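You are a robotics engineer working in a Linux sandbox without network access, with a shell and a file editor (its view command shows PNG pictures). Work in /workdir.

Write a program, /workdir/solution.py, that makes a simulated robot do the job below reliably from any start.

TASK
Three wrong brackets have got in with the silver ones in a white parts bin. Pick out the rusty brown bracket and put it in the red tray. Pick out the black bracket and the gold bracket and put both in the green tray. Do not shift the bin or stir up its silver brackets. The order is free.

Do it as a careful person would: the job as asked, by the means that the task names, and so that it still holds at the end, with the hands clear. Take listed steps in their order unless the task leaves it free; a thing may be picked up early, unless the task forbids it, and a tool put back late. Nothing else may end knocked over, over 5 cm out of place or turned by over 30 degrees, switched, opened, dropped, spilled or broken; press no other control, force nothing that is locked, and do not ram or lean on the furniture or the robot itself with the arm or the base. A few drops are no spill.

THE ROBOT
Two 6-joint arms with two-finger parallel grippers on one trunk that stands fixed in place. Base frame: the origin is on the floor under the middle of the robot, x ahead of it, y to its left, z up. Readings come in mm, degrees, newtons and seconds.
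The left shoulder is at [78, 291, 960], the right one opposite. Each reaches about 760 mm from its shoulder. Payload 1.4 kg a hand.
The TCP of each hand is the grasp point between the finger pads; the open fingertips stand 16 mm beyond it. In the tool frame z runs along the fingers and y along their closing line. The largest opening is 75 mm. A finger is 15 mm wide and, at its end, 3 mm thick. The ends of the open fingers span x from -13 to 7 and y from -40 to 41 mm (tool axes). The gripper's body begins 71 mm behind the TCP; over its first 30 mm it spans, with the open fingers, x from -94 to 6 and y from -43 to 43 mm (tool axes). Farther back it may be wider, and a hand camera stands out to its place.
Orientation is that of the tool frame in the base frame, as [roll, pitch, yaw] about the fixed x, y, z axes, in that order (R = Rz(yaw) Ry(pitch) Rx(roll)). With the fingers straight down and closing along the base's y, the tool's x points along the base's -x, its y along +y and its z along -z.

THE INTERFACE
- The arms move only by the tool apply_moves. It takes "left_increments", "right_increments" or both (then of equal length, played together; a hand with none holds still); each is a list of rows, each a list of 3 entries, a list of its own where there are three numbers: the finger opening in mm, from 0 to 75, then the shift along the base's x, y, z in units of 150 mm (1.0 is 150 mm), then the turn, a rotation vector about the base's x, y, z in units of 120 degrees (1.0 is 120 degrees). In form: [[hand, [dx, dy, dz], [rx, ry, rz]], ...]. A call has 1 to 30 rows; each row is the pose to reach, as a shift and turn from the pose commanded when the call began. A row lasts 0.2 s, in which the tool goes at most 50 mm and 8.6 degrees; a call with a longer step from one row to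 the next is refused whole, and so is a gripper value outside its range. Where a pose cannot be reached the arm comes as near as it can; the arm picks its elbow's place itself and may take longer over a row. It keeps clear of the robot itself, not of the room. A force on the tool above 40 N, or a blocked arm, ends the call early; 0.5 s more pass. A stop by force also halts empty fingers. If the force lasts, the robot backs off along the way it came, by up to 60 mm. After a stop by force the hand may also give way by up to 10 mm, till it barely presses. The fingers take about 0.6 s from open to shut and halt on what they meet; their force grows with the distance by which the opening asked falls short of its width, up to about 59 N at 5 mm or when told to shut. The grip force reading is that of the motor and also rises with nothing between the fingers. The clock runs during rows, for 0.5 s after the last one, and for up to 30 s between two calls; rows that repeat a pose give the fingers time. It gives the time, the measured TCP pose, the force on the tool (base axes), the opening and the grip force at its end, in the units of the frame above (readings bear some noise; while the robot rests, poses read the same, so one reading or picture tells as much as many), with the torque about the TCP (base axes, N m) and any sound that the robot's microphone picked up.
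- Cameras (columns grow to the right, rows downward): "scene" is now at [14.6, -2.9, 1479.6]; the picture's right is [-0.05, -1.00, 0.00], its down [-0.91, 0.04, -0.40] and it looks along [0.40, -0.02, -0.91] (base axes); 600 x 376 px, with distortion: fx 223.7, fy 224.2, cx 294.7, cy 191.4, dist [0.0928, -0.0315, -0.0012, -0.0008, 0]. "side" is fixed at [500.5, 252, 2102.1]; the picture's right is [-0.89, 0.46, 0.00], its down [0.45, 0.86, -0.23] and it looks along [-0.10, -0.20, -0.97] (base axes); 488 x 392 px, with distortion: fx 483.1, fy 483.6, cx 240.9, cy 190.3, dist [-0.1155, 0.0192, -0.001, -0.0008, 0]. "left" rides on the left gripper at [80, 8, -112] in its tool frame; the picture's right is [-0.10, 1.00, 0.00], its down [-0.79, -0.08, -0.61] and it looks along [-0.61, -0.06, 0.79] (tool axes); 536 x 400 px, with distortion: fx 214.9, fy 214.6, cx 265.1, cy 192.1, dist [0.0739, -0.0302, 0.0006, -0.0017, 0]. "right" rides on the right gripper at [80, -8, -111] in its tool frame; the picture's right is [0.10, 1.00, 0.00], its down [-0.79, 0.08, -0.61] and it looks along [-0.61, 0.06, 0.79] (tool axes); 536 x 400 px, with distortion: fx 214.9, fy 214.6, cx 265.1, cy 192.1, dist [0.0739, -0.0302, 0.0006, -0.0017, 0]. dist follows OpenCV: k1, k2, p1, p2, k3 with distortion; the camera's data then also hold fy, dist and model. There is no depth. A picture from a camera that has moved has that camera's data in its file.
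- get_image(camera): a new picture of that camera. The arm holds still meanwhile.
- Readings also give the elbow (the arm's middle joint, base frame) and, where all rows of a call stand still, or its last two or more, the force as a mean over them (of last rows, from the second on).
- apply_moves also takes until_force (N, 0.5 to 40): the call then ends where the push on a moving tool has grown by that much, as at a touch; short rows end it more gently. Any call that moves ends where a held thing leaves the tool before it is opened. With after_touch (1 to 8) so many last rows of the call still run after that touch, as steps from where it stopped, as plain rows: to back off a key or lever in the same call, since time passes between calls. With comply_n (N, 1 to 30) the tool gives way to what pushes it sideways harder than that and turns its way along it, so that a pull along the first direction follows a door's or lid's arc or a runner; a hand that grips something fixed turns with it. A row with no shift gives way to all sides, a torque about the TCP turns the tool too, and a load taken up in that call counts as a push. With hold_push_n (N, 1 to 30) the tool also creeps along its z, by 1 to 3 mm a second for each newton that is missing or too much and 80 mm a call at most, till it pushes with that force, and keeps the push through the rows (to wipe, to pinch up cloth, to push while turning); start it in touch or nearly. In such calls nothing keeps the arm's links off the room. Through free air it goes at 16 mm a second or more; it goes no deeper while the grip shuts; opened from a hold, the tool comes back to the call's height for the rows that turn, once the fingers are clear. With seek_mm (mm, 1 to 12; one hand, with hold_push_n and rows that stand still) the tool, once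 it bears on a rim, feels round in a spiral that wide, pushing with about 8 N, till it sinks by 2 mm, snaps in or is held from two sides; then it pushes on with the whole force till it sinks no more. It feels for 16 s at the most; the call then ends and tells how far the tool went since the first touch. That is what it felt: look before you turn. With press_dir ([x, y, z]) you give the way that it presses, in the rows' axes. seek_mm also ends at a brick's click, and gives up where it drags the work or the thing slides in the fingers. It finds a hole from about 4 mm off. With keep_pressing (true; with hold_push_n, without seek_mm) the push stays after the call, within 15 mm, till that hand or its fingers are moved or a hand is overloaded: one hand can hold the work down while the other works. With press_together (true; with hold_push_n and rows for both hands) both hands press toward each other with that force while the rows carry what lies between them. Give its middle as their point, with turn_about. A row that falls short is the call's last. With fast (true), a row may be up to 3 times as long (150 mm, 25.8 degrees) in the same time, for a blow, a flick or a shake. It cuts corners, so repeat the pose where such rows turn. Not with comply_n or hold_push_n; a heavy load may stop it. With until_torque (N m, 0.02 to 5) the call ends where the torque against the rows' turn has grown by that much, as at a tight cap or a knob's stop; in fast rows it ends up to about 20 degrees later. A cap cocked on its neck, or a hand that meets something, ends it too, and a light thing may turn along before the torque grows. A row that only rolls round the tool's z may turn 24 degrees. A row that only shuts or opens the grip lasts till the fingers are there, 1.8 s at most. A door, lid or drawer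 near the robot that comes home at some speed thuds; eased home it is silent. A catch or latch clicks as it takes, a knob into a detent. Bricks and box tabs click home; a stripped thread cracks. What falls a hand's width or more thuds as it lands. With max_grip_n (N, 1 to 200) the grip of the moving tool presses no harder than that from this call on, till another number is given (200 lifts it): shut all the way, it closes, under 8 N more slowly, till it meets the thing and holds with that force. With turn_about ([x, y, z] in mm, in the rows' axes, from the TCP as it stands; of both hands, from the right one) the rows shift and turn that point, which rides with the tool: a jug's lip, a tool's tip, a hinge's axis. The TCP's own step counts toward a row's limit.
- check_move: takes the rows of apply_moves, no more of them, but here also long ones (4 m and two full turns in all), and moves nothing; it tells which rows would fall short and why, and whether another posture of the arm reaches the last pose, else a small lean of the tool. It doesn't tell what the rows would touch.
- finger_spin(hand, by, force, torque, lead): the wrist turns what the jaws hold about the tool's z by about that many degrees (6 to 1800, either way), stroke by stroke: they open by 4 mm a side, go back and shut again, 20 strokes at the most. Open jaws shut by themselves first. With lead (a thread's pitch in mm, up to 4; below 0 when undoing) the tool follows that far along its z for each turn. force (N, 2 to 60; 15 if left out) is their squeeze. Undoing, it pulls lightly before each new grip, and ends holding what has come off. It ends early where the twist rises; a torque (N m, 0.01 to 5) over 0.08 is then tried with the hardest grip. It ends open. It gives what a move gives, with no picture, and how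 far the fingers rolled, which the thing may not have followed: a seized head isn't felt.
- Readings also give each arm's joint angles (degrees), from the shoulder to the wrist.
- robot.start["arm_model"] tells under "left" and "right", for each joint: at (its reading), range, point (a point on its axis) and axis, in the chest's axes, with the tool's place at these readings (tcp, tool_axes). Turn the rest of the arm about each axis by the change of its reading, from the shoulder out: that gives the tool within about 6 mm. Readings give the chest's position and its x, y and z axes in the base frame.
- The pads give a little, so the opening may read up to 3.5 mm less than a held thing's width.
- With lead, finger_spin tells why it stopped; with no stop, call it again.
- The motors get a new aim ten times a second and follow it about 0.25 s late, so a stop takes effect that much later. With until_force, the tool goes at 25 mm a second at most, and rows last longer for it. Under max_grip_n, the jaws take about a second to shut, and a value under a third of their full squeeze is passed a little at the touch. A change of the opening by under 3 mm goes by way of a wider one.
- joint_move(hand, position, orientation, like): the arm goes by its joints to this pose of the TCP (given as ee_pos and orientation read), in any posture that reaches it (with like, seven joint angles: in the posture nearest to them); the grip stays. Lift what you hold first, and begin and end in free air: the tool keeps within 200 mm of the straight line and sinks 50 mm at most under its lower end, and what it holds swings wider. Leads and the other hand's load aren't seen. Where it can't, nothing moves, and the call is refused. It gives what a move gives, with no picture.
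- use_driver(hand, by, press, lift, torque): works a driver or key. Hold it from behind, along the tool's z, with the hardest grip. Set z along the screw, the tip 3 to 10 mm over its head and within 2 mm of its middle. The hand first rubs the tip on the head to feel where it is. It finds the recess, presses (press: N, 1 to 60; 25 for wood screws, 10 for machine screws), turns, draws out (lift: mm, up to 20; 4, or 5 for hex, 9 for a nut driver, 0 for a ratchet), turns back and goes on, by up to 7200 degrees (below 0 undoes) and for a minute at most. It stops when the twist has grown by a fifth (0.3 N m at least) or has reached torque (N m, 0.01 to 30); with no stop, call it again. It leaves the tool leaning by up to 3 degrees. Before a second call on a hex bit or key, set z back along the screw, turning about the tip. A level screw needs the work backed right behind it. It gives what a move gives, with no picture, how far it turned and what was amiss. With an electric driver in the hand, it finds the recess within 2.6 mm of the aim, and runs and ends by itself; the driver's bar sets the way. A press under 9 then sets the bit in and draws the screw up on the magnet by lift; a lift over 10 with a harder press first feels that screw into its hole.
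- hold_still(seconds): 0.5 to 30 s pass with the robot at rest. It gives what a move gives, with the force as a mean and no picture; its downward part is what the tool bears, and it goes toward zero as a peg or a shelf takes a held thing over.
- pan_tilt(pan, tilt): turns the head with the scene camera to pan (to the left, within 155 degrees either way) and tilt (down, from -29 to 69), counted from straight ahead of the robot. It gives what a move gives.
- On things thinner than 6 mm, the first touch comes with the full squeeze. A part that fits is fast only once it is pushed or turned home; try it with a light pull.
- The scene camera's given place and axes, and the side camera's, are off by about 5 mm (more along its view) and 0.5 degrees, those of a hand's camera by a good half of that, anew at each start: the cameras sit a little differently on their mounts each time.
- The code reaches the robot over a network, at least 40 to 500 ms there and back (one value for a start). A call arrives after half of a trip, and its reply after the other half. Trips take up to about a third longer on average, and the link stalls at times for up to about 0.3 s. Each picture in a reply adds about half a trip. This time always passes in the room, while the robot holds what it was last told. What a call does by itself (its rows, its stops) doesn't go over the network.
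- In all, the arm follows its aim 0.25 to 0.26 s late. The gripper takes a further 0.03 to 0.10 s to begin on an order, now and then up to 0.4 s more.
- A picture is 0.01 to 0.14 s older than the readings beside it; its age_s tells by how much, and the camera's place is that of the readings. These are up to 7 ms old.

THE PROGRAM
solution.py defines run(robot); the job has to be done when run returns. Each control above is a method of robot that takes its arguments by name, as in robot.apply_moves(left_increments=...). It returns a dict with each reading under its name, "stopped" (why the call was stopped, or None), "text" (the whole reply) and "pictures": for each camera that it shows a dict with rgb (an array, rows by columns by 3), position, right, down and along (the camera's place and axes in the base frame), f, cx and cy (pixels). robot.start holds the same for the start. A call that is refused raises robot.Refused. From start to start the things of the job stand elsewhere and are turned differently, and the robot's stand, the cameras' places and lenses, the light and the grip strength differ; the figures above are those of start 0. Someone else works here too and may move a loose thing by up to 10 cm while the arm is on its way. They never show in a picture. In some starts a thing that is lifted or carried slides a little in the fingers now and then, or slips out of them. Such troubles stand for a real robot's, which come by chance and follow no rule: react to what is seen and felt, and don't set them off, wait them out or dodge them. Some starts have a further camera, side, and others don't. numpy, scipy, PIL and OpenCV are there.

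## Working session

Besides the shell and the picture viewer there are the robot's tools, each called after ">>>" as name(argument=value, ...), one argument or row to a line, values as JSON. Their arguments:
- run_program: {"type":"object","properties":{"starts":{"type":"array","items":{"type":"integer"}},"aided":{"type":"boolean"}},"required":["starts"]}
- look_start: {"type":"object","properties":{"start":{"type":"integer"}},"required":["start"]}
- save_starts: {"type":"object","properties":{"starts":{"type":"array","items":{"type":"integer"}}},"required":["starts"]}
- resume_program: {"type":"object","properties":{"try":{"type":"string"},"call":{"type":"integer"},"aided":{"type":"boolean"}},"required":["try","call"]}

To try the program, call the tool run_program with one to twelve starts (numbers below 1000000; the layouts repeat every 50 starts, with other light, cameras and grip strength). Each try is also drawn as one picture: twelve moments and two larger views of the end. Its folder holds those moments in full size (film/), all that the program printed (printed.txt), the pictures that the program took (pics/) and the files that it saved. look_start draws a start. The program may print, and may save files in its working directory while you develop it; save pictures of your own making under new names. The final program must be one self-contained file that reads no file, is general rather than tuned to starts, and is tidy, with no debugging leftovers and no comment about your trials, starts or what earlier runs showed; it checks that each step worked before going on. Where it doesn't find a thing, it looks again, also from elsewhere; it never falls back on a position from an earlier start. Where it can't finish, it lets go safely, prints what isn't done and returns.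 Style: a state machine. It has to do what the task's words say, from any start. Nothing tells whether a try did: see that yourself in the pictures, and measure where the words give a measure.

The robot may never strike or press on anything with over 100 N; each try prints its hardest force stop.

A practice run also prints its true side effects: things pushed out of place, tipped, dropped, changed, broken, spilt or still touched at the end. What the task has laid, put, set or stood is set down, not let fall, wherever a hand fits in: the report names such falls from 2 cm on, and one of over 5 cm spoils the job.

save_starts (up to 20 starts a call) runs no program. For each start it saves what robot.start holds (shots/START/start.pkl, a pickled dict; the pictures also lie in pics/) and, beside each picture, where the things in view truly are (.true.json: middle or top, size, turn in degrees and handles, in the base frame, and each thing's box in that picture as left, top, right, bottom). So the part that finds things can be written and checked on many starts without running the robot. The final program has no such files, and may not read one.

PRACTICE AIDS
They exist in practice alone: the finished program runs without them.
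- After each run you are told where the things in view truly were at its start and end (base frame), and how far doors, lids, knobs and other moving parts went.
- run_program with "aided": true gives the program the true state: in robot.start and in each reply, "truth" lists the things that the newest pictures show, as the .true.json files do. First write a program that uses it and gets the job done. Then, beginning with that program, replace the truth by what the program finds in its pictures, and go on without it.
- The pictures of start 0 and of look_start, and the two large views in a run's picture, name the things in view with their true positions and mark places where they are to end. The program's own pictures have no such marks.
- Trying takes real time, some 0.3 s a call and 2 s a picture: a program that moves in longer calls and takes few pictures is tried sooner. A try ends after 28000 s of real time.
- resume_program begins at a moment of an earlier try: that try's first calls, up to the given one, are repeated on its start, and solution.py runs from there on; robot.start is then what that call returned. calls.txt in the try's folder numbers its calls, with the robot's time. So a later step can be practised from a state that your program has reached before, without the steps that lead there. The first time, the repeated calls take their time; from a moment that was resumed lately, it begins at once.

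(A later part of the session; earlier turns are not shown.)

```bash
cd /workdir; cat src/a_geometry.py src/b_models.py src/c_view.py src/d_arm.py
```

```text
"""Sort three wrong brackets out of a parts bin and into two trays.

The head camera finds the bin and the trays. The hand cameras measure them, and the brackets,
against the fingers themselves, because the arms' readings are several millimetres and degrees
off. Lengths are in mm, angles in degrees, and poses are 4 x 4 matrices in the base frame.
"""
import contextlib
import itertools
from dataclasses import dataclass

import cv2
import numpy as np
from scipy.optimize import least_squares
from scipy.spatial.transform import Rotation

TABLE_Z = 780.0
DESTINATION = {"rusty": "red", "gold": "green", "black": "green"}


# ------------------------------------------------------------------------------------ geometry

def pose(position=(0, 0, 0), axes=np.eye(3)):
    matrix = np.eye(4)
    matrix[:3, :3], matrix[:3, 3] = axes, position
    return matrix


def turn(axis, angle):
    """Turn about the axis "x", "y" or "z", as a pose."""
    return pose(axes=Rotation.from_euler(axis, angle, degrees=True).as_matrix())


def twist(step):
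    """Pose from a shift and a rotation vector; several steps give several poses."""
    step = np.asarray(step, float)
    matrix = np.zeros(step.shape[:-1] + (4, 4))
    matrix[..., :3, :3] = Rotation.from_rotvec(step[..., 3:], degrees=True).as_matrix()
    matrix[..., :3, 3], matrix[..., 3, 3] = step[..., :3], 1
    return matrix


def difference(end, start):
    """Shift and rotation vector, along the base's axes, that lead from start to end."""
    spin = Rotation.from_matrix(end[..., :3, :3] @ np.swapaxes(start[..., :3, :3], -1, -2))
    return np.concatenate([end[..., :3, 3] - start[..., :3, 3], spin.as_rotvec(degrees=True)], -1)


def stepped(start, step):
    """The reverse of difference."""
    matrix = twist(step)
    matrix[..., :3, :3] = matrix[..., :3, :3] @ start[..., :3, :3]
    matrix[..., :3, 3] += start[..., :3, 3]
    return matrix


def raised(start, height):
    return pose((0, 0, height)) @ start


def on_table(frame):
    """The point of the table under a pose, as a pose."""
    return pose((*frame[:2, 3], TABLE_Z))


def inverse(matrix):
    return np.linalg.inv(matrix)


def carry(matrix, points):
    """Points taken along by one pose or by each of several."""
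    return np.asarray(points) @ np.swapaxes(matrix[..., :3, :3], -1, -2) + matrix[..., None, :3, 3]


def heading(vector):
    return float(np.degrees(np.arctan2(vector[1], vector[0])))


def length(vectors):
    return np.linalg.norm(vectors, axis=-1)


def grid(*values):
    return np.array(list(itertools.product(*values)), float)


def rectangle(half, z):
    """Corners, counter-clockwise from above."""
    return np.array([[-1, -1, 1], [1, -1, 1], [1, 1, 1], [-1, 1, 1]]) * np.array([*half, z])


def along_edges(starts, ends, spacing, spare=0.06):
    """Evenly spaced points on line segments, with the segments' directions."""
    points, directions = [], []
    for start, end in zip(starts, ends):
        span = length(end - start)
        share = np.linspace(spare, 1 - spare, max(2, round(span / spacing)))[:, None]
        points.append(start + share * (end - start))
        directions.append(np.tile((end - start) / span, (len(share), 1)))
    return np.concatenate(points), np.concatenate(directions)


def around(corners, spacing):
    return along_edges(corners, np.roll(corners, -1, 0), spacing)


# -------------------------------------------------------------------------------------- shapes

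@dataclass(frozen=True)
class Container:
    """An open box with its origin in the middle of its rim; the sizes are half widths."""
    outer: tuple
    inner: tuple
    floor: tuple
    depth: float
    height: float

    def wall_gap(self, points):
        """How far points, given in the box's frame, stay from its walls."""
        across, z = np.abs(points[..., :2]), points[..., 2]
        share = np.clip(-z / self.depth, 0, 1)[..., None]
        cavity = (1 - share) * np.array(self.inner) + share * np.array(self.floor)
        outside = np.maximum((across - self.outer).max(-1), z)
        return np.maximum(outside, (cavity - across).min(-1))

    def shows(self, points, eye, margin=0.0):
        """Which points inside the box are seen from the eye through its opening."""
        share = np.clip(-points[..., 2] / (eye[..., 2] - points[..., 2]), 0, 1)[..., None]
        crossing = np.abs(points[..., :2] + share * (eye[..., :2] - points[..., :2]))
        return (crossing < np.array(self.inner) - margin).all(-1) | (points[..., 2] > 0)

    def hides(self, points, eye):
        """Which points on the table round the box it hides from the eye."""
        hidden = False
        for z in np.linspace(-self.height, 0, 6):
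            share = np.clip((z - points[..., 2]) / (eye[..., 2] - points[..., 2]), 0, 1)[..., None]
            crossing = np.abs(points[..., :2] + share * (eye[..., :2] - points[..., :2]))
            hidden = hidden | (crossing < np.add(self.outer, 2)).all(-1)
        return hidden


BIN = Container(outer=(60.0, 63.05), inner=(54.25, 58.0), floor=(42.0, 45.5), depth=26.0, height=66.1)
TRAY = Container(outer=(53.05, 37.85), inner=(49.5, 34.5), floor=(48.0, 33.0), depth=24.0, height=28.0)
TRAY_CORNER = 6.2
SHAPES = {"bin": BIN, "red": TRAY, "green": TRAY}
PLATE = np.array([160.0, 435.0, 859.0])      # front, side and top of the plate that carries the arms

# A finger in the tool frame: straight in front, and ever thicker and wider toward the hand.
FINGER_FRONT, FINGER_TIP = 7.0, 16.0
FINGER_THICKNESS = ([-45, -36, -28, -20, -14, -8, -4, 0, 4, 8, 12, 16],
                    [27.0, 17.8, 14.46, 11.16, 8.57, 6.72, 6.12, 5.39, 4.68, 3.97, 3.27, 2.51])
FINGER_BACK = ([-45, -20, -10, 0, 10, 16], [-60.0, -36.87, -28.45, -19.13, -10.21, -3.43])
FINGER_HOLLOW = ([-20, -10, 0, 10, 16], [1.4, 0.92, 0.17, 0.02, 0.06])
HAND_BODY = np.concatenate([grid(np.linspace(-94, 7, 8), np.linspace(-55, 55, 9), (-45, -70, -100)),
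                            grid((50, 80, 108), (-30, 0, 30), (-92, -115, -140))])
DOWN = pose(axes=np.diag([-1.0, 1.0, -1.0]))


def finger_section(opening, side, z):
    """The four corners of a finger's cross section."""
    near = opening / 2
    return grid((np.interp(z, *FINGER_BACK), FINGER_FRONT),
                (side * near, side * (near + np.interp(z, *FINGER_THICKNESS))), (z,))


def finger_points(opening):
    corners = np.array([finger_section(opening, side, z)
                        for side in (-1, 1) for z in np.arange(FINGER_TIP, -45, -4)])
    return np.concatenate([corners, (corners[:, :2] + corners[:, 2:]) / 2], 1).reshape(-1, 3)


def hand_points(opening):
    return np.concatenate([finger_points(opening), HAND_BODY])


def finger_outline(opening):
    """Points, directions and brightness steps of the fingers' edges as their camera sees them."""
    def front(z, side):
        return np.c_[np.full(len(z), FINGER_FRONT), side * (opening / 2 + np.interp(z, *FINGER_THICKNESS)), z]

    def back(z, side):
        return np.c_[np.interp(z, *FINGER_BACK), side * (opening / 2 + np.interp(z, *FINGER_HOLLOW)), z]

    points, directions = [], []
    for side in (-1, 1):
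        z = np.linspace(14.5, -35, 34)
        points += [front(z, side), np.tile([FINGER_FRONT, side * (opening / 2 + 1.25), FINGER_TIP], (4, 1))]
        directions += [side * (front(z + 0.5, side) - front(z - 0.5, side)), np.tile([0, -1.0, 0], (4, 1))]
        if opening > 24:
            z = np.linspace(11, -19, 16)
            points.append(back(z, side))
            directions.append(side * (back(z - 0.5, side) - back(z + 0.5, side)))
    points = np.concatenate(points)
    return points, np.concatenate(directions), -np.ones(len(points))


def bin_outline(eye):
    """The bin's edges that show from the eye; the rim is brighter than the inside and the walls."""
    rim, base = rectangle(BIN.outer, 0), rectangle(np.subtract(BIN.outer, 0.3), -BIN.height)
    facing = np.array([-eye[1], eye[0], eye[1], -eye[0]]) > np.tile(BIN.outer[::-1], 2) + 12
    parts = [(*around(rectangle(BIN.inner, 0), 4), -1)]
    for i in range(4):
        parts.append((*along_edges([rim[i]], [rim[i - 3]], 5), int(facing[i])))
        if facing[i]:
            parts.append((*along_edges([base[i]], [base[i - 3]], 5), 0))
        if facing[i] or facing[i - 1]:
            parts.append((*along_edges([rim[i]], [base[i]], 5), 0))
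    points, directions, steps = zip(*parts)
    return np.concatenate(points), np.concatenate(directions), np.repeat(steps, [len(p) for p in points])


def tray_corners():
    arcs = np.radians(np.arange(-180, 180, 90)[:, None] + np.linspace(0, 90, 4))
    rounding = TRAY_CORNER * np.stack([np.cos(arcs), np.sin(arcs), 0 * arcs], -1)
    middles = [rectangle(np.subtract(TRAY.outer, TRAY_CORNER), z) for z in (-3.5, -TRAY.height)]
    return (np.array(middles)[:, :, None] + rounding).reshape(-1, 3)


def tray_outline(eye):
    """The tray's silhouette from the eye, with its colour inside."""
    corners = tray_corners()
    shadow = (corners[:, :2] - eye[:2]) / (eye[2] - corners[:, 2:])
    hull = cv2.convexHull(shadow.astype(np.float32), clockwise=False, returnPoints=False)[:, 0]
    points, directions = around(corners[hull], 3)
    return points, directions, np.ones(len(points))


# ------------------------------------------------------------------------------------ pictures

class View:
    """A picture with its camera's lens and pose, and the pixels that the hand covers."""

    def __init__(self, picture):
        self.rgb = np.asarray(picture["rgb"], np.float32)
        self.grey = self.rgb.mean(2)
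        self.size = np.array(self.grey.shape[::-1])
        self.focal = np.array([picture["f"], picture.get("fy", picture["f"])], float)
        self.centre = np.array([picture["cx"], picture["cy"]], float)
        self.distortion = np.array(picture.get("dist", np.zeros(5)), float)
        axes = Rotation.from_matrix(np.transpose([picture[key] for key in ("right", "down", "along")]))
        self.pose = pose(picture["position"], axes.as_matrix())
        self.covered = np.zeros(self.grey.shape, np.uint8)

    @property
    def eye(self):
        return self.pose[:3, 3]

    def pixels(self, points):
        """Pixels of points given in the camera's frame; what is far out of view stays out."""
        x, y = np.moveaxis(points[..., :2] / np.maximum(points[..., 2:], 1e-3), -1, 0)
        k1, k2, p1, p2, k3 = self.distortion
        r = np.minimum(x * x + y * y, 3.0)
        scale = 1 + r * (k1 + r * (k2 + r * k3))
        bent = np.stack([x * scale + p2 * r, y * scale + p1 * r], -1)
        bent *= 1 + 2 * np.clip(p2 * x + p1 * y, -0.1, 0.1)[..., None]
        return np.clip(bent * self.focal + self.centre, -5000, 5000)

    def project(self, points, frame=np.eye(4)):
        return self.pixels(carry(inverse(self.pose) @ frame, points))

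    def on_plane(self, pixels, z):
        """Where the rays through these pixels meet the level z."""
        lens = np.array([[self.focal[0], 0, self.centre[0]], [0, self.focal[1], self.centre[1]], [0, 0, 1]])
        flat = cv2.undistortPoints(np.asarray(pixels, float).reshape(-1, 1, 2), lens, self.distortion)[:, 0]
        rays = np.c_[flat, np.ones(len(flat))] @ self.pose[:3, :3].T
        return self.eye + rays * ((z - self.eye[2]) / np.minimum(rays[:, 2], -1e-3))[:, None]

    def sees(self, pixels, border=3):
        index = np.clip(np.round(pixels).astype(int), 0, self.size - 1)
        within = ((pixels >= border) & (pixels < self.size - border)).all(-1)
        return within & (self.covered[index[..., 1], index[..., 0]] == 0)

    def cover(self, points):
        """Mark the convex hull of points, given in the camera's frame, as covered."""
        hull = cv2.convexHull(np.round(self.pixels(points)).astype(np.int32))
        cv2.fillConvexPoly(self.covered, hull, 1)
        cv2.polylines(self.covered, [hull], True, 1, 5)


def sample(image, pixels):
    """The image's values at rows of pixels."""
    pixels = pixels.astype(np.float32)
    return cv2.remap(image, pixels[..., 0], pixels[..., 1], cv2.INTER_CUBIC, borderMode=cv2.BORDER_REPLICATE)


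def find_edges(image, pixels, normals, steps, reach):
    """Offset along each normal to the nearest clear edge of the expected sign, and its strength."""
    offsets = np.arange(-reach - 1, reach + 1.01, 0.5)
    line = pixels[:, None] + offsets[:, None] * normals[:, None]
    sideways = (normals @ [[0, 1], [-1, 0]])[:, None]
    profile = sum(sample(image, line + k * sideways) for k in (-1, 0, 1)) / 3
    slope, offsets = profile[:, 2:] - profile[:, :-2], offsets[1:-1]
    slope = np.where(steps[:, None] == 0, np.abs(slope), slope * steps[:, None])
    peaks = (slope[:, 1:-1] >= slope[:, :-2]) & (slope[:, 1:-1] > slope[:, 2:])
    merit = np.where(peaks, slope[:, 1:-1], 0) * np.exp(-0.5 * (offsets[1:-1] / reach) ** 2)
    best = merit.argmax(1) + 1
    before, peak, after = (slope[np.arange(len(best)), best + k] for k in (-1, 0, 1))
    shift = offsets[best] + 0.25 * (before - after) / np.minimum(before - 2 * peak + after, -1e-6)
    return shift, np.where(merit.max(1) > 0, peak, 0)


def outline_normals(view, frame, outline):
    """Pixels of an outline's points, and the directions across it in the picture."""
    points, directions, _ = outline
    pixels = view.pixels(carry(frame, points))
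    tangents = view.pixels(carry(frame, points + directions / 2)) - pixels
    return pixels, tangents @ [[0, -1], [1, 0]] / np.maximum(length(tangents), 1e-6)[:, None]


def sweep_outline(view, image, frame, outline, trials, contrast):
    """How well an outline lies on edges after each of many small steps from its pose."""
    (points, _, steps), normals = outline, outline_normals(view, frame, outline)[1]
    pixels, image = view.pixels(carry(frame @ twist(trials), points)), cv2.GaussianBlur(image, (0, 0), 1)
    rise = np.tanh((sample(image, pixels + 2 * normals) - sample(image, pixels - 2 * normals)) / contrast)
    return np.where(view.sees(pixels), np.where(steps == 0, np.abs(rise), rise * steps), 0.3).mean(1)


def match_outline(view, image, frame, outline, reach, contrast):
    """Pair an outline's points with edges: the points, edge pixels, normals and weights."""
    (points, _, steps), (pixels, normals) = outline, outline_normals(view, frame, outline)
    seen = view.sees(pixels) & ((steps != 0) | (reach <= 3))      # an edge of unknown sign has to be near
    if not seen.any():
        return points[seen], pixels[seen], normals[seen], np.zeros(0)
    shift, strength = find_edges(image, pixels[seen], normals[seen], steps[seen], reach)
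    weights = np.where(strength > contrast / 5, np.minimum(strength / contrast, 1), 0)
    return points[seen], pixels[seen] + shift[:, None] * normals[seen], normals[seen], weights


def fit_outlines(sightings, frame_at, spread, reaches, contrast, step=np.zeros(6)):
    """Find the step that lays outlines on their edges; spread tells how large it may well be.

    A sighting is a view, its image and a function that gives the outline for an eye; frame_at
    turns steps into the outline's pose in the camera's frame. Also gives the quality of the fit:
    the share of the outline that ended on edges.
    """
    def misses(steps):
        frames = frame_at(steps)
        return np.concatenate([((view.pixels(carry(frames, points)) - targets) * normals).sum(-1)
                               for view, (points, targets, normals, _) in matches], -1)

    stiffness, nudges = 2 / np.square(spread), np.vstack([np.zeros(6), 0.01 * np.eye(6)])
    for reach in reaches:
        frame = frame_at(step)
        matches = [(view, match_outline(view, image, frame, outline(inverse(frame)[:3, 3]), reach, contrast))
                   for view, image, outline in sightings]
        weights = np.concatenate([match[3] for _, match in matches])
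        if np.count_nonzero(weights) < 20:
            return step, 0.0
        for _ in range(4):
            now, *nudged = misses(step + nudges)
            slopes = (nudged - now) / 0.01
            trusted = slopes * weights / (1 + (now * 4 / reach) ** 2)
            step = step - np.linalg.solve(trusted @ slopes.T + np.diag(stiffness), trusted @ now + stiffness * step)
    return step, float(np.sum((weights > 0) * np.exp(-(misses(step) / 0.8) ** 2)) / max(len(weights), 70))


# ---------------------------------------------------------------------------------------- arms

EMPTY = 4.0     # shut fingers that read less than this hold nothing


class Slipped(Exception):
    """The held bracket has left the fingers."""


class Blocked(Exception):
    """A move has ended early."""


class Arm:
    """One arm: its kinematics, the friction and offsets of its joints, and its camera."""

    LAG = np.array([0.18, 0.8, 0.5, 0.38, 0.4, 0.33])     # how far a joint first trails its command
    OFFSET = np.array([0.8, 0.8, 0.8, 3.0, 3.0, 3.0])     # how far its reading may be off
    MARGIN = np.array([[5, 5, 20, 4, 5, 4], [5, 5, 5, 4, 5, 4]])    # always kept from its two ends
    SPARE = np.array([5, 5, 10, 4, 5, 5])                           # and, beyond that, in plans

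    def __init__(self, robot, side):
        start, model = robot.start, robot.start["arm_model"][side]
        self.robot, self.side = robot, side
        self.listed = [i for i, (low, high) in enumerate(model["range"]) if high > low]
        chest = pose(start["chest position"], Rotation.from_matrix(np.transpose(start["chest axes"])).as_matrix())
        self.rest = np.array(model["at"])[self.listed]
        self.limits = np.array(model["range"])[self.listed].T + self.MARGIN * [[1], [-1]]
        self.points = carry(chest, np.array(model["point"])[self.listed])
        axes = np.array(model["axis"])[self.listed] @ chest[:3, :3].T
        self.axes = axes / length(axes)[:, None]
        self.tool = chest @ pose(model["tcp"], Rotation.from_matrix(np.transpose(model["tool_axes"])).as_matrix())
        self.offset, self.aligned = np.zeros(6), False
        self.lag = {1: self.LAG.copy(), -1: -self.LAG}
        self.read(start)
        self.command, self.opening = self.joints.copy(), min(self.width, 75.0)
        self.lens = View(start["pictures"][side])
        self.stated_mount = self.mount = inverse(self.forward(self.joints)[0]) @ self.lens.pose
        self.finger_views = []
        self.load = None        # pose of the held bracket in the tool frame
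        self.calibrate(self.lens)

    # Kinematics

    def forward(self, joints):
        """Tool pose and Jacobian (per degree) for one set of joint angles or for several."""
        frame = np.broadcast_to(np.eye(4), joints.shape[:-1] + (4, 4))
        origins, axes = [], []
        for i, (point, axis) in enumerate(zip(self.points, self.axes)):
            origins.append(frame[..., :3, :3] @ point + frame[..., :3, 3])
            axes.append(frame[..., :3, :3] @ axis)
            swing = twist((joints[..., i, None] - self.rest[i]) * np.r_[0, 0, 0, axis])
            frame = frame @ pose(point) @ swing @ pose(-point)
        frame, origins, axes = frame @ self.tool, np.stack(origins, -2), np.stack(axes, -2)
        columns = np.concatenate([np.radians(np.cross(axes, frame[..., None, :3, 3] - origins)), axes], -1)
        return frame, np.swapaxes(columns, -1, -2)

    def solve(self, targets, guess, limits=(-np.inf, np.inf)):
        """Joint angles that come nearest to tool poses, and by how much they miss them."""
        joints = np.clip(np.broadcast_to(guess, targets.shape[:-2] + (6,)), *limits)
        weights = np.array([1, 1, 1, 2, 2, 2.0])
        for _ in range(25):
            frames, jacobians = self.forward(joints)
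            errors, jacobians = (difference(targets, frames) * weights)[..., None], jacobians * weights[:, None]
            steps, free = np.zeros(joints.shape), np.ones(joints.shape, bool)
            for _ in range(3):      # a joint that meets its limit stays there, and the others make up for it
                usable, left = jacobians * free[..., None, :], errors - jacobians @ (steps * ~free)[..., None]
                across = np.swapaxes(usable, -1, -2)
                wanted = np.linalg.solve(across @ usable + 0.05 * np.eye(6), across @ left)[..., 0]
                wanted = np.where(free, wanted * 20 / np.maximum(np.abs(wanted).max(-1, keepdims=True), 20), steps)
                steps = np.clip(wanted, limits[0] - joints, limits[1] - joints)
                free &= steps == wanted
            joints = joints + steps
            if np.abs(steps).max() < 0.005:
                break
        return joints, length(errors[..., 0])

    def posture(self, targets, guess):
        """Joint readings at which the tool truly stands at these poses, or as near as it can."""
        return self.solve(targets, guess + self.offset, self.limits + self.offset)[0] - self.offset

    def reaches(self, targets):
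        """Which poses the arm reaches with some way to spare in every joint."""
        return self.solve(targets, self.rest, self.limits + self.offset + self.SPARE * [[1], [-1]])[1] < 0.5

    def body_gap(self, points):
        """How far points stay from the plate under the arms and from this arm's shoulder."""
        return np.minimum((np.abs(points) - PLATE).max(-1) - 10, length(points[..., :2] - self.points[0, :2]) - 65)

    def bearing(self, point):
        """Direction from the arm's base to a point."""
        return heading(point[:2] - self.points[0, :2])

    @property
    def pose(self):
        """Where the tool truly is, as far as the camera has told."""
        return self.forward(self.joints + self.offset)[0]

    def extent(self):
        """Points of the hand and of what it holds, in the tool frame."""
        if self.load is None:
            return hand_points(self.width)
        return np.concatenate([hand_points(self.width), carry(self.load, BRACKET.reshape(-1, 3))])

    def read(self, reply):
        axes = Rotation.from_euler("xyz", reply[f"{self.side}_orientation"], degrees=True).as_matrix()
        angles = np.array(reply[f"{self.side}_joint angles"])[self.listed]
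        self.joints = self.solve(pose(reply[f"{self.side}_ee_pos"], axes), angles)[0]
        self.width = reply[f"{self.side}_grip_width"]

    # Motion

    def course(self, start, end, pace):
        """Joint angles along a gentle move to a tool pose, on which the tool swings round the arm's base."""
        first, last, base = self.forward(start + self.offset)[0], self.posture(end, self.rest), self.points[0, :2]
        polar = np.array([[length(point[:2] - base), np.radians(self.bearing(point)), point[2]]
                          for point in (first[:3, 3], end[:3, 3])])
        step = difference(end, first)
        count = int(np.ceil(1.4 * max(length(step[:3]) / pace, length(step[3:]) / 6, 0.01)))
        shares = (1 - np.cos(np.pi * np.arange(1, count + 1)[:, None] / count)) / 2
        radius, bearing, z = (polar[0] + shares * (polar[1] - polar[0])).T
        guesses = start + shares * (last - start)
        tools = self.forward(guesses + self.offset)[0]
        tools[:, :3, 3] = np.c_[base[0] + radius * np.cos(bearing), base[1] + radius * np.sin(bearing), z]
        return self.posture(tools, guesses)

    def move(self, *targets, pace=30.0, learn=True):
        """Go through tool poses, at most pace mm a row, and lead each joint by what it trails."""
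        path = [self.joints]
        for target in targets:
            path.extend(self.course(path[-1], target, pace))
        commands, way, turned = [], np.zeros(6), self.joints.copy()
        lead = self.command - self.joints
        for before, after in zip(path, path[1:]):
            now = np.where(np.abs(after - before) > 0.02, np.sign(after - before), way)
            turned = np.where(now != way, before, turned)
            way = now
            lead = np.select([way > 0, way < 0], [self.lag[1], self.lag[-1]], lead)
            commands.append(after + lead)
        # The arm ignores steps under a millimetre; a last twitch of the wrist makes it take them up.
        way[5], turned[5] = 1, path[-1][5] - 0.5
        final = np.r_[commands[-1][:5], path[-1][5] + self.lag[1][5]]
        self.play(commands[:-1] + [final - (0, 0, 0, 0, 0, 1.3), final, final])
        if learn:
            for sign, lag in self.lag.items():
                trail = sign * np.clip(sign * (self.command - self.joints), -0.3 * self.LAG, 2.5 * self.LAG)
                shown = (way == sign) & (sign * (self.joints - turned) > 0.1)
                lag[shown] += 0.4 * (trail - lag)[shown]

    def play(self, commands):
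        """Send joint commands as rows of apply_moves."""
        rows = [self.command]
        for command in commands:
            step = difference(*self.forward(np.array([command, rows[-1]]))[0])
            count = int(max(length(step[:3]) / 44, length(step[3:]) / 7.6)) + 1
            rows.extend(np.linspace(rows[-1], command, count + 1)[1:])
        for first in range(1, len(rows), 30):
            batch = np.array(rows[first:first + 30])
            steps = difference(self.forward(batch)[0], self.forward(self.command)[0])
            increments = [[self.opening, (step[:3] / 150).tolist(), (step[3:] / 120).tolist()] for step in steps]
            reply = self.robot.apply_moves(**{f"{self.side}_increments": increments})
            self.read(reply)
            short = reply["stopped"] or any("out of reach" in key for key in reply)
            self.command = self.joints.copy() if short else batch[-1]
            if self.load is not None and self.width < EMPTY:
                raise Slipped
            if short:
                raise Blocked

    def set_opening(self, opening):
        if opening != self.opening:
            self.opening = float(opening)
            self.play([self.command] * 4)

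    # Camera

    def calibrate(self, view):
        """Find from the fingers' edges how the camera truly sits on the hand."""
        width = self.width
        self.finger_views.append((view, view.grey, lambda eye: finger_outline(width)))
        step, quality = fit_outlines(self.finger_views[-3:], lambda x: inverse(stepped(self.stated_mount, x)),
                                     np.array([10, 10, 10, 1, 1, 1]), (14, 8, 4, 2.5), 30)
        if quality > 0.5:
            self.mount = stepped(self.stated_mount, step)

    def dress(self, view):
        """Give a view this camera's true pose, and mark what the hand and its load cover."""
        view.pose, view.covered = self.pose @ self.mount, np.zeros_like(view.covered)
        to_camera = inverse(self.mount)
        levels = (FINGER_TIP, 0, -14, -30, -45)
        for side, span in itertools.product((-1, 1), zip(levels, levels[1:])):
            view.cover(carry(to_camera, np.concatenate([finger_section(self.width, side, z) for z in span])))
        view.covered[int(view.pixels(carry(to_camera, [[FINGER_FRONT, 0, -36]]))[0, 1]):] = 1
        if self.load is not None:
            view.cover(carry(to_camera @ self.load, grid((-22, 22), (-10, 10), (-9, 9))))
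        return view

    def look(self):
        return self.dress(View(self.robot.get_image(camera=self.side)["pictures"][self.side]))

    def align(self, seen, height):
        """Correct the joint offsets so that a thing seen at this pose stands level at its height."""
        relative = inverse(self.pose) @ seen
        freedom = self.OFFSET / (4 if self.aligned else 1)

        def errors(change):
            thing = self.forward(self.joints + self.offset + change)[0] @ relative
            return np.r_[np.degrees(thing[:2, 2]) / 0.1, (thing[2, 3] - height) / 0.2, change / freedom]

        self.offset = self.offset + least_squares(errors, np.zeros(6)).x
        self.aligned = True
        return self.pose @ relative
```

```bash
cd /workdir; ./build.sh final; cat src/e_find.py src/f_bracket.py src/g_plan.py
```

```text
1309 solution.py
# ------------------------------------------------------------------- finding the bin and trays

WORK_RADIUS = 800.0     # nothing farther from the robot belongs to the job


def rim_level(name):
    return TABLE_Z + SHAPES[name].height


def spot_bins(view, centre, radius):
    """Rough poses of bright square rims with a darker inside near a point, the clearest first."""
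    step, inward, half = 2.5, 3, round(np.mean(BIN.outer + BIN.inner) / 2.5)
    span = np.arange(-radius - 70, radius + 70, step)
    plane = np.stack([*np.meshgrid(span, span, indexing="ij"), np.zeros((len(span),) * 2)], -1)
    brightness, found = np.log(view.grey + 15), []
    for yaw in range(0, 90, 6):
        frame = pose((*centre[:2], rim_level("bin"))) @ turn("z", yaw)
        pixels = view.project(plane, frame)
        image, seen = cv2.GaussianBlur(sample(brightness, pixels), (0, 0), 0.8), view.sees(pixels)
        sides = []
        for axis, sign in itertools.product((0, 1), (-1, 1)):
            drop = np.clip(image - np.roll(image, sign * inward, axis), -0.15, 0.25)
            drop *= seen & np.roll(seen, sign * inward, axis)
            sides.append(np.roll(cv2.blur(drop, (41, 1) if axis == 0 else (1, 41)), -sign * half, axis))
        score = np.mean(sides, 0) + np.min(sides, 0) / 2
        score *= (length(plane) < radius) & (length(carry(frame, plane)[..., :2]) < WORK_RADIUS)
        best = np.unravel_index(score.argmax(), score.shape)
        found.append((score[best], frame @ pose(plane[best])))
    distinct = []
    for score, frame in sorted(found, key=lambda item: -item[0]):
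        if score > 0.1 and all(length(frame[:2, 3] - other[:2, 3]) > 25 for other in distinct):
            distinct.append(frame)
    return distinct[:3]


def spot_trays(view, name):
    """Rough poses of patches with the colour and about the size of a tray, the likeliest first."""
    red, green, blue = np.moveaxis(view.rgb, -1, 0)
    if name == "red":
        strong = (red - np.maximum(green, blue) > 0.35 * red + 4) & (green - blue < 0.25 * (red - blue))
    else:
        strong = green - np.maximum(red, blue) > 0.16 * green + 4
    strong = cv2.morphologyEx((strong & (view.covered == 0)).astype(np.uint8), cv2.MORPH_OPEN, np.ones((2, 2)))
    found = []
    for contour in cv2.findContours(strong, cv2.RETR_EXTERNAL, cv2.CHAIN_APPROX_NONE)[0]:
        patch = view.on_plane(cv2.convexHull(contour), TABLE_Z + TRAY.height / 2)[:, :2].astype(np.float32)
        middle, sides, yaw = cv2.minAreaRect(patch)
        misfit = abs(np.log(max(cv2.contourArea(patch), 1) / (4.8 * np.prod(TRAY.outer))))
        if len(contour) >= 24 and misfit < 1 and length(middle) < WORK_RADIUS:
            found.append((misfit, pose((*middle, rim_level(name))) @ turn("z", yaw + 90 * (sides[0] < sides[1]))))
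    return [frame for _, frame in sorted(found, key=lambda item: item[0])]


def fit_container(view, name, guess, tilt, wide):
    """Pose of the bin or a tray from its edges near a level guess, and the quality of that fit."""
    image, outline = (view.grey, bin_outline) if name == "bin" else (-view.rgb.min(2), tray_outline)
    start, spread = inverse(view.pose) @ guess, np.array([40, 40, 4 * tilt, tilt, tilt, 30])
    trials = np.zeros((1, 6))
    if wide:
        shifts = np.arange(-8, 9) * length(start[:3, 3]) / 60
        trials = grid(shifts, shifts, (-12, 0, 12) if tilt > 1 else (0,), (0,), (0,), range(-9, 10, 3))
        points, directions, steps = outline(inverse(start)[:3, 3])
        merits = sweep_outline(view, image, start, (points[::2], directions[::2], steps[::2]), trials, 25)
        trials = trials[np.argsort(-merits)[:5]]
    fits = [fit_outlines([(view, image, outline)], lambda x: start @ twist(x), spread, (6, 4, 3, 2), 20, trial)
            for trial in trials]
    return max(((guess @ twist(step), quality - 0.02 * np.sum((step / spread)[2:5] ** 2)) for step, quality in fits),
               key=lambda fit: fit[1])


def measure_container(view, name, guess, tilt, known):
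    """Exact pose of the bin or a tray in a hand camera's view, or None.

    The guess is tried first; tilt tells by how many degrees the view's pose may be off. If the
    container is known to have stood so, a pose across that one has to fit clearly better.
    """
    def starts():
        yield guess, False
        yield guess, True
        for frame in spot_bins(view, guess[:3, 3], 130) if name == "bin" else spot_trays(view, name):
            yield frame, True
            yield frame @ turn("z", 90), True

    best, quality = None, 0.55
    for start, wide in starts():
        frame, merit = fit_container(view, name, start, tilt, wide)
        merit -= 0.18 * known * abs(frame[:3, 1] @ guess[:3, 0])
        if merit > quality:
            best, quality = frame @ turn("z", 0 if frame[:3, 0] @ guess[:3, 0] > 0 else 180), merit
        if quality > 0.75:
            break
    return best

# ------------------------------------------------------------------------ finding the brackets

# A Z bracket about its middle: foot, web and raised tab, with x along it and y across it.
BRACKET = np.array([grid((-17, 0.75), (-7, 7), (-4.5, -3)), grid((-0.75, 0.75), (-7, 7), (-4.5, 4.5)),
                    grid((-0.75, 16.3), (-7, 7), (3, 4.5))])
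BRACKET_POINTS = np.concatenate([grid((-17, -11, -5, 0), (-7, 0, 7), (-4.5,)),
                                 grid((0, 5, 11, 17), (-7, 0, 7), (4.5,))])
# The ways it can lie, and how readily each is believed: flat, tipped, and on either side.
LIES = ((np.eye(4), 1.0), (turn("y", 25), 0.94), (turn("x", 90), 0.85), (turn("x", -90), 0.85))
NEEDED_FIT = {("bin", "black"): 0.33, ("table", "black"): 0.57}     # more than elsewhere, as much is dark there
CELL = 0.75     # size of a cell in a map of the ground


def lowest(frames, points):
    return carry(frames, points)[..., 2].min(-1)


class Ground:
    """A view's map of the floor of a container, or of the table round a point, as if from above."""

    def __init__(self, view, name, patch, places, radius=95):
        self.name, shape, frame = name, SHAPES.get(name), places.get(name, patch)
        self.level, self.origin, radius = (-shape.depth, np.eye(4), 50) if shape else (0.0, patch, radius)
        self.eye = carry(inverse(frame), [view.eye])[0]
        span = np.arange(-radius - 32, radius + 32, CELL)
        self.cells = np.stack([*np.meshgrid(span, span), np.full((len(span),) * 2, self.level + 4)], -1)
        pixels = view.project(self.cells, frame)
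        self.seen, self.floor = view.sees(pixels), length(self.cells[..., :2]) < radius
        if shape:
            self.seen &= shape.shows(self.cells, self.eye, margin=1)
            self.floor = (np.abs(self.cells[..., :2]) < shape.floor).all(-1)
        else:
            for other, place in places.items():
                self.seen &= ~SHAPES[other].hides(carry(inverse(place) @ frame, self.cells),
                                                  carry(inverse(place), [view.eye])[0])
        red, green, blue = np.moveaxis(np.log(np.maximum(sample(view.rgb, pixels), 0) + 6), -1, 0)
        self.tints = np.stack([red - green, blue - green, (red + green + blue) / 3])
        self.glare = np.clip((np.exp(red) - 230) / 25, 0, 1)

    def evidence(self, colour):
        """How much each cell looks like a bracket of this colour, from -1 to 1; 0 if it is hidden."""
        red, blue, light = self.tints
        if colour == "rusty":
            clues = [(red - 0.28) / 0.1, (-blue - 0.22) / 0.12, (2.2 * red + blue) / 0.2]
        elif colour == "gold":
            paled = blue - self.glare * (0.25 if self.name == "table" else 0.45)      # glare turns it white
            clues = [(-paled - 0.45) / 0.15, (red + 0.12) / 0.1, (-paled - 2.2 * red) / 0.2]
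        else:
            redder, bluer, lighter = self.tints - np.median(self.tints[:, self.seen & self.floor], 1)[:, None, None]
            clues = [(0.3 - np.abs(red)) / 0.08, (blue + 0.45) / 0.1]
            if self.name == "bin":      # its floor is dark too, but greenish
                purpler = np.clip(cv2.GaussianBlur(redder + bluer, (0, 0), 1.5), -0.1, 0.1)
                clues.append((6 * purpler - lighter - 0.65) / 0.3)
            elif self.name == "table":      # shadows are as dark, but not as narrow
                disc = cv2.getStructuringElement(cv2.MORPH_ELLIPSE, (37, 37))
                darker = cv2.morphologyEx(np.where(self.seen, light, 0), cv2.MORPH_BLACKHAT, disc)
                clues += [(darker - 0.55) / 0.25, (-lighter - 0.6) / 0.3, (0.3 - blue) / 0.08]
            else:
                greyer = np.minimum(redder * (1 if self.name == "green" else -1), 0.3)
                clues.append(12 * greyer - 4 * np.maximum(lighter, -0.5) - 2.8)
        return (np.clip(np.min(clues, 0), -1, 1) * self.seen).astype(np.float32)

    def silhouette(self, bracket, cell, half):
        """The cells that a bracket at this pose hides, in a square round one cell."""
        points = carry(bracket, BRACKET.reshape(-1, 3)) - self.eye
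        middle = self.cells[cell] - self.eye
        corners = (points[:, :2] * middle[2] / points[:, 2:] - middle[:2]) / CELL + half
        mask = np.zeros((2 * (2 * half + 1),) * 2, np.uint8)
        for box in np.round((2 * corners + 0.5) * 16).astype(np.int32).reshape(3, 8, 2):
            cv2.fillConvexPoly(mask, cv2.convexHull(box), 1, shift=4)
        return cv2.resize(mask.astype(np.float32), (2 * half + 1,) * 2, interpolation=cv2.INTER_AREA)

    def matches(self, colour):
        """The patches most like a bracket of this colour: their weight, how well they fit, and the pose."""
        half, slack = 29, 12
        evidence = self.evidence(colour)
        promise = cv2.GaussianBlur(evidence, (0, 0), 5) - cv2.GaussianBlur(np.maximum(evidence, 0), (0, 0), 25)
        promise[~(self.floor & self.seen)] = -2

        def match(cell, lie, yaw):
            bracket = turn("z", yaw) @ lie[0]
            bracket = pose((*self.cells[cell][:2], self.level - lowest(bracket, BRACKET_POINTS))) @ bracket
            mask = self.silhouette(bracket, cell, half)
            window = evidence[tuple(slice(i - half - slack, i + half + slack + 1) for i in cell)]
            _, total, _, (column, row) = cv2.minMaxLoc(cv2.matchTemplate(window, mask, cv2.TM_CCORR))
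            inside = np.maximum(window[row:row + len(mask), column:column + len(mask)], 0)
            border = cv2.dilate(mask, np.ones((13, 13))) - cv2.dilate(mask, np.ones((5, 5)))
            fit = total / mask.sum() - (inside * border).sum() / border.sum()
            shift = pose(((column - slack) * CELL, (row - slack) * CELL, 0))
            return total * lie[1], fit * lie[1], self.origin @ shift @ bracket

        for _ in range(3):
            cell = np.unravel_index(promise.argmax(), promise.shape)
            if promise[cell] < -0.3:
                return
            promise[length(self.cells - self.cells[cell]) < 16] = -2
            rough = sorted(itertools.product(LIES, range(0, 360, 12)), key=lambda guess: -match(cell, *guess)[0])
            yield max((match(cell, lie, yaw + step) for lie, yaw in rough[:4] for step in range(-6, 7, 2)),
                      key=lambda found: found[0])

    def find(self, colour, strictness=1.0):
        """The pose of the bracket of a colour, or None; in a container, it is given in the container's frame."""
        if np.count_nonzero(self.seen & self.floor) < 500:
            return None
        needed = strictness * NEEDED_FIT.get((self.name, colour), 0.25)
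        found = [match for match in self.matches(colour) if match[1] > needed]
        return max(found, key=lambda match: match[0])[2] if found else None


def perch(*sightings):
    """The pose of a bracket that lies on others, from two eyes and where each put it on the floor; or None."""
    heights = np.arange(22)[:, None]
    first, second = (seen[:3, 3] + (eye - seen[:3, 3]) * heights / (eye[2] - seen[2, 3]) for eye, seen in sightings)
    misses = length(first - second)
    return pose(second[misses.argmin()], sightings[0][1][:3, :3]) if misses.min() < 4 else None

# ------------------------------------------------------------------------------------ planning

CLEAR_Z = TABLE_Z + BIN.height + 24     # hands travel and look from above this level


def clearances(arm, tools, points, places):
    """How near the points of each tool pose come to a wall of the bin or a tray, or to the robot."""
    gaps = [SHAPES[name].wall_gap(carry(inverse(frame) @ tools, points)) for name, frame in places.items()]
    return np.min(gaps + [arm.body_gap(carry(tools, points))], (0, 2))


def nearest(tools, points, others):
    """How near the points of each tool pose come to some other points."""
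    return length(carry(tools, points)[..., None, :] - others).min((-2, -1), initial=np.inf)


def plan_look(arm, name, frame, distances, earlier, places):
    """A tool pose from which the hand camera best shows a container or a patch of table, or None.

    Earlier camera places are shunned, so that a second look is a different one.
    """
    shape, middle, bearing = SHAPES.get(name), frame[:3, 3], arm.bearing(frame[:3, 3])
    tools = []
    for lean, spin in grid(range(-10, 41, 10), range(-75, 76, 15)):
        camera = turn("z", bearing) @ turn("y", -lean) @ turn("z", spin) @ DOWN @ arm.mount
        for distance, above in grid(distances, np.radians((12, 19, 26))):
            aside = pose((0, distance * np.sin(above), -distance * np.cos(above)))
            tools.append(pose(middle, camera[:3, :3]) @ aside @ inverse(arm.mount))
    tools = np.array(tools)
    tools = tools[(lowest(tools, arm.extent()) > CLEAR_Z) & (clearances(arm, tools, arm.extent(), {}) > 12)]
    tools = tools[arm.reaches(tools)] if len(tools) else tools
    if not len(tools):
        return None
    cameras, lens = tools @ arm.mount, arm.dress(arm.lens)
    eyes = cameras[:, None, :3, 3]
    patch = grid(np.linspace(-1, 1, 7), np.linspace(-1, 1, 7), (1,))
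    floor = carry(frame, patch * ((*shape.floor, 4 - shape.depth) if shape else (60, 60, 4)))
    edges = carry(frame, around(rectangle(shape.outer if shape else (70, 70), 0), 12)[0])

    def shown(points):
        crossing = points + (eyes - points) * ((PLATE[2] - points[:, 2]) / (eyes[..., 2] - points[:, 2]))[..., None]
        pixels = lens.pixels(carry(inverse(cameras), points))
        return lens.sees(pixels) & (np.abs(crossing[..., :2]) > PLATE[:2] + 10).any(-1)

    visible = shown(floor)
    for other, place in places.items():
        local = carry(inverse(place), floor), carry(inverse(place), eyes)
        visible &= shape.shows(*local) if other == name else ~SHAPES[other].hides(*local)
    pixels, rays = lens.pixels(carry(inverse(cameras), edges)), eyes[:, 0] - middle
    framed = ((pixels > 35) & (pixels < lens.size - 35)).all(-1)
    swing = (np.degrees(np.arctan2(tools[:, 1, 1], tools[:, 0, 1])) - 90 - bearing + 180) % 360 - 180
    merit = visible.mean(1) + 2 * framed.mean(1) + 0.5 * shown(edges).mean(1)
    merit += 0.3 * rays[:, 2] / length(rays) - length(rays) / 1000 - np.abs(swing) / 700
    for eye in earlier:
        merit -= 0.5 * np.clip(1 - length(eyes[:, 0] - eye) / 90, 0, 1)
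    return tools[merit.argmax()]


@dataclass
class Grip:
    """How to take a bracket: the tool's pose in its frame, and the fingers' opening."""
    relative: np.ndarray
    opening: float


def plan_grip(arm, bracket, places, others, openings, least_gap):
    """The best grip across a bracket's web that the arm reaches and that clears walls and others, or None."""
    bottom, direction = lowest(bracket, BRACKET_POINTS), heading(bracket[:3, 0])
    tip = np.array([(FINGER_FRONT + FINGER_BACK[1][-1]) / 2, 0, FINGER_TIP])
    grips, tools, merits = [], [], []
    for opening in openings:
        fingers = finger_points(opening)
        between = tip + grid((0,), np.linspace(-opening / 2, opening / 2, 13), (0,))
        for flip, tilt, roll in grid((0, 180), range(-10, 46, 5), (0, -8, 8, -16, 16)):
            axes = turn("z", direction + flip) @ turn("x", roll) @ turn("y", -tilt) @ DOWN
            for along in (2, -1, 5):
                spot = carry(bracket, [[along, 0, 0]])[0] - axes[:3, :3] @ tip
                tool = pose((*spot[:2], bottom + 1.8 - lowest(axes, fingers)), axes[:3, :3])
                gap = clearances(arm, tool[None], np.concatenate([fingers, between, HAND_BODY]), places)[0]
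                gap = min(gap, nearest(tool, fingers[fingers[:, 2] > 2], others) - 1)
                if gap >= least_gap:
                    cost = abs(tilt - 20) / 10 + abs(roll) / 2.5 + abs(along - 2) / 3 + (openings[0] - opening) / 4
                    grips.append(Grip(inverse(bracket) @ tool, opening))
                    tools.append(tool)
                    merits.append(2 * min(gap, 3) - cost)
    best = best_reached(arm, np.array(tools), np.array(merits))
    return None if best is None else grips[best]


def plan_release(arm, grip, bracket, name, places, others, spots):
    """Tool pose, in the tray's frame, that sets the held bracket down at one of these spots, or None.

    The bracket's pose is the one it was picked up in: it is set down as nearly so as the arm can.
    It is taken to be longer than it is, as it may have slid in the fingers.
    """
    tray, load = places[name], inverse(grip.relative)
    held = pose(axes=(bracket @ grip.relative)[:3, :3])
    held = turn("z", 90 - heading(held[:3, 1])) @ held
    points = np.concatenate([hand_points(grip.opening), carry(load, BRACKET_POINTS)])
    tools, costs = [], []
    for spot in carry(tray, grid(spots, (0,), (-TRAY.depth,))):
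        for yaw, lean in grid(range(-75, 76, 15), range(-20, 31, 5)):
            tool = turn("z", arm.bearing(spot) + yaw) @ turn("y", -lean) @ held
            position = spot - (tool @ load)[:3, 3]
            tools.append(pose((*position[:2], spot[2] + 3 - lowest(tool, points)), tool[:3, :3]))
            costs.append(abs(yaw) / 30 + abs(lean) / 3)
    tools = np.array(tools)
    gaps = clearances(arm, tools, np.concatenate([points, carry(load, BRACKET_POINTS * (1.3, 1, 1))]), places)
    merits = np.minimum(gaps, 9) + np.minimum(nearest(tools, points[points[:, 2] > -5], others), 7) - costs
    best = best_reached(arm, tools, np.where(gaps > 2, merits, -np.inf))
    return None if best is None else inverse(tray) @ tools[best]


def best_reached(arm, tools, merits):
    """Index of the best tool pose that the arm can come down to, or None."""
    order = np.argsort(-merits)[:np.count_nonzero(merits > -np.inf)]
    for first in range(0, len(order), 60):
        batch = order[first:first + 60]
        reached = arm.reaches(tools[batch]) & arm.reaches(raised(tools[batch], 35))
        if reached.any():
            return batch[reached.argmax()]
    return None
```

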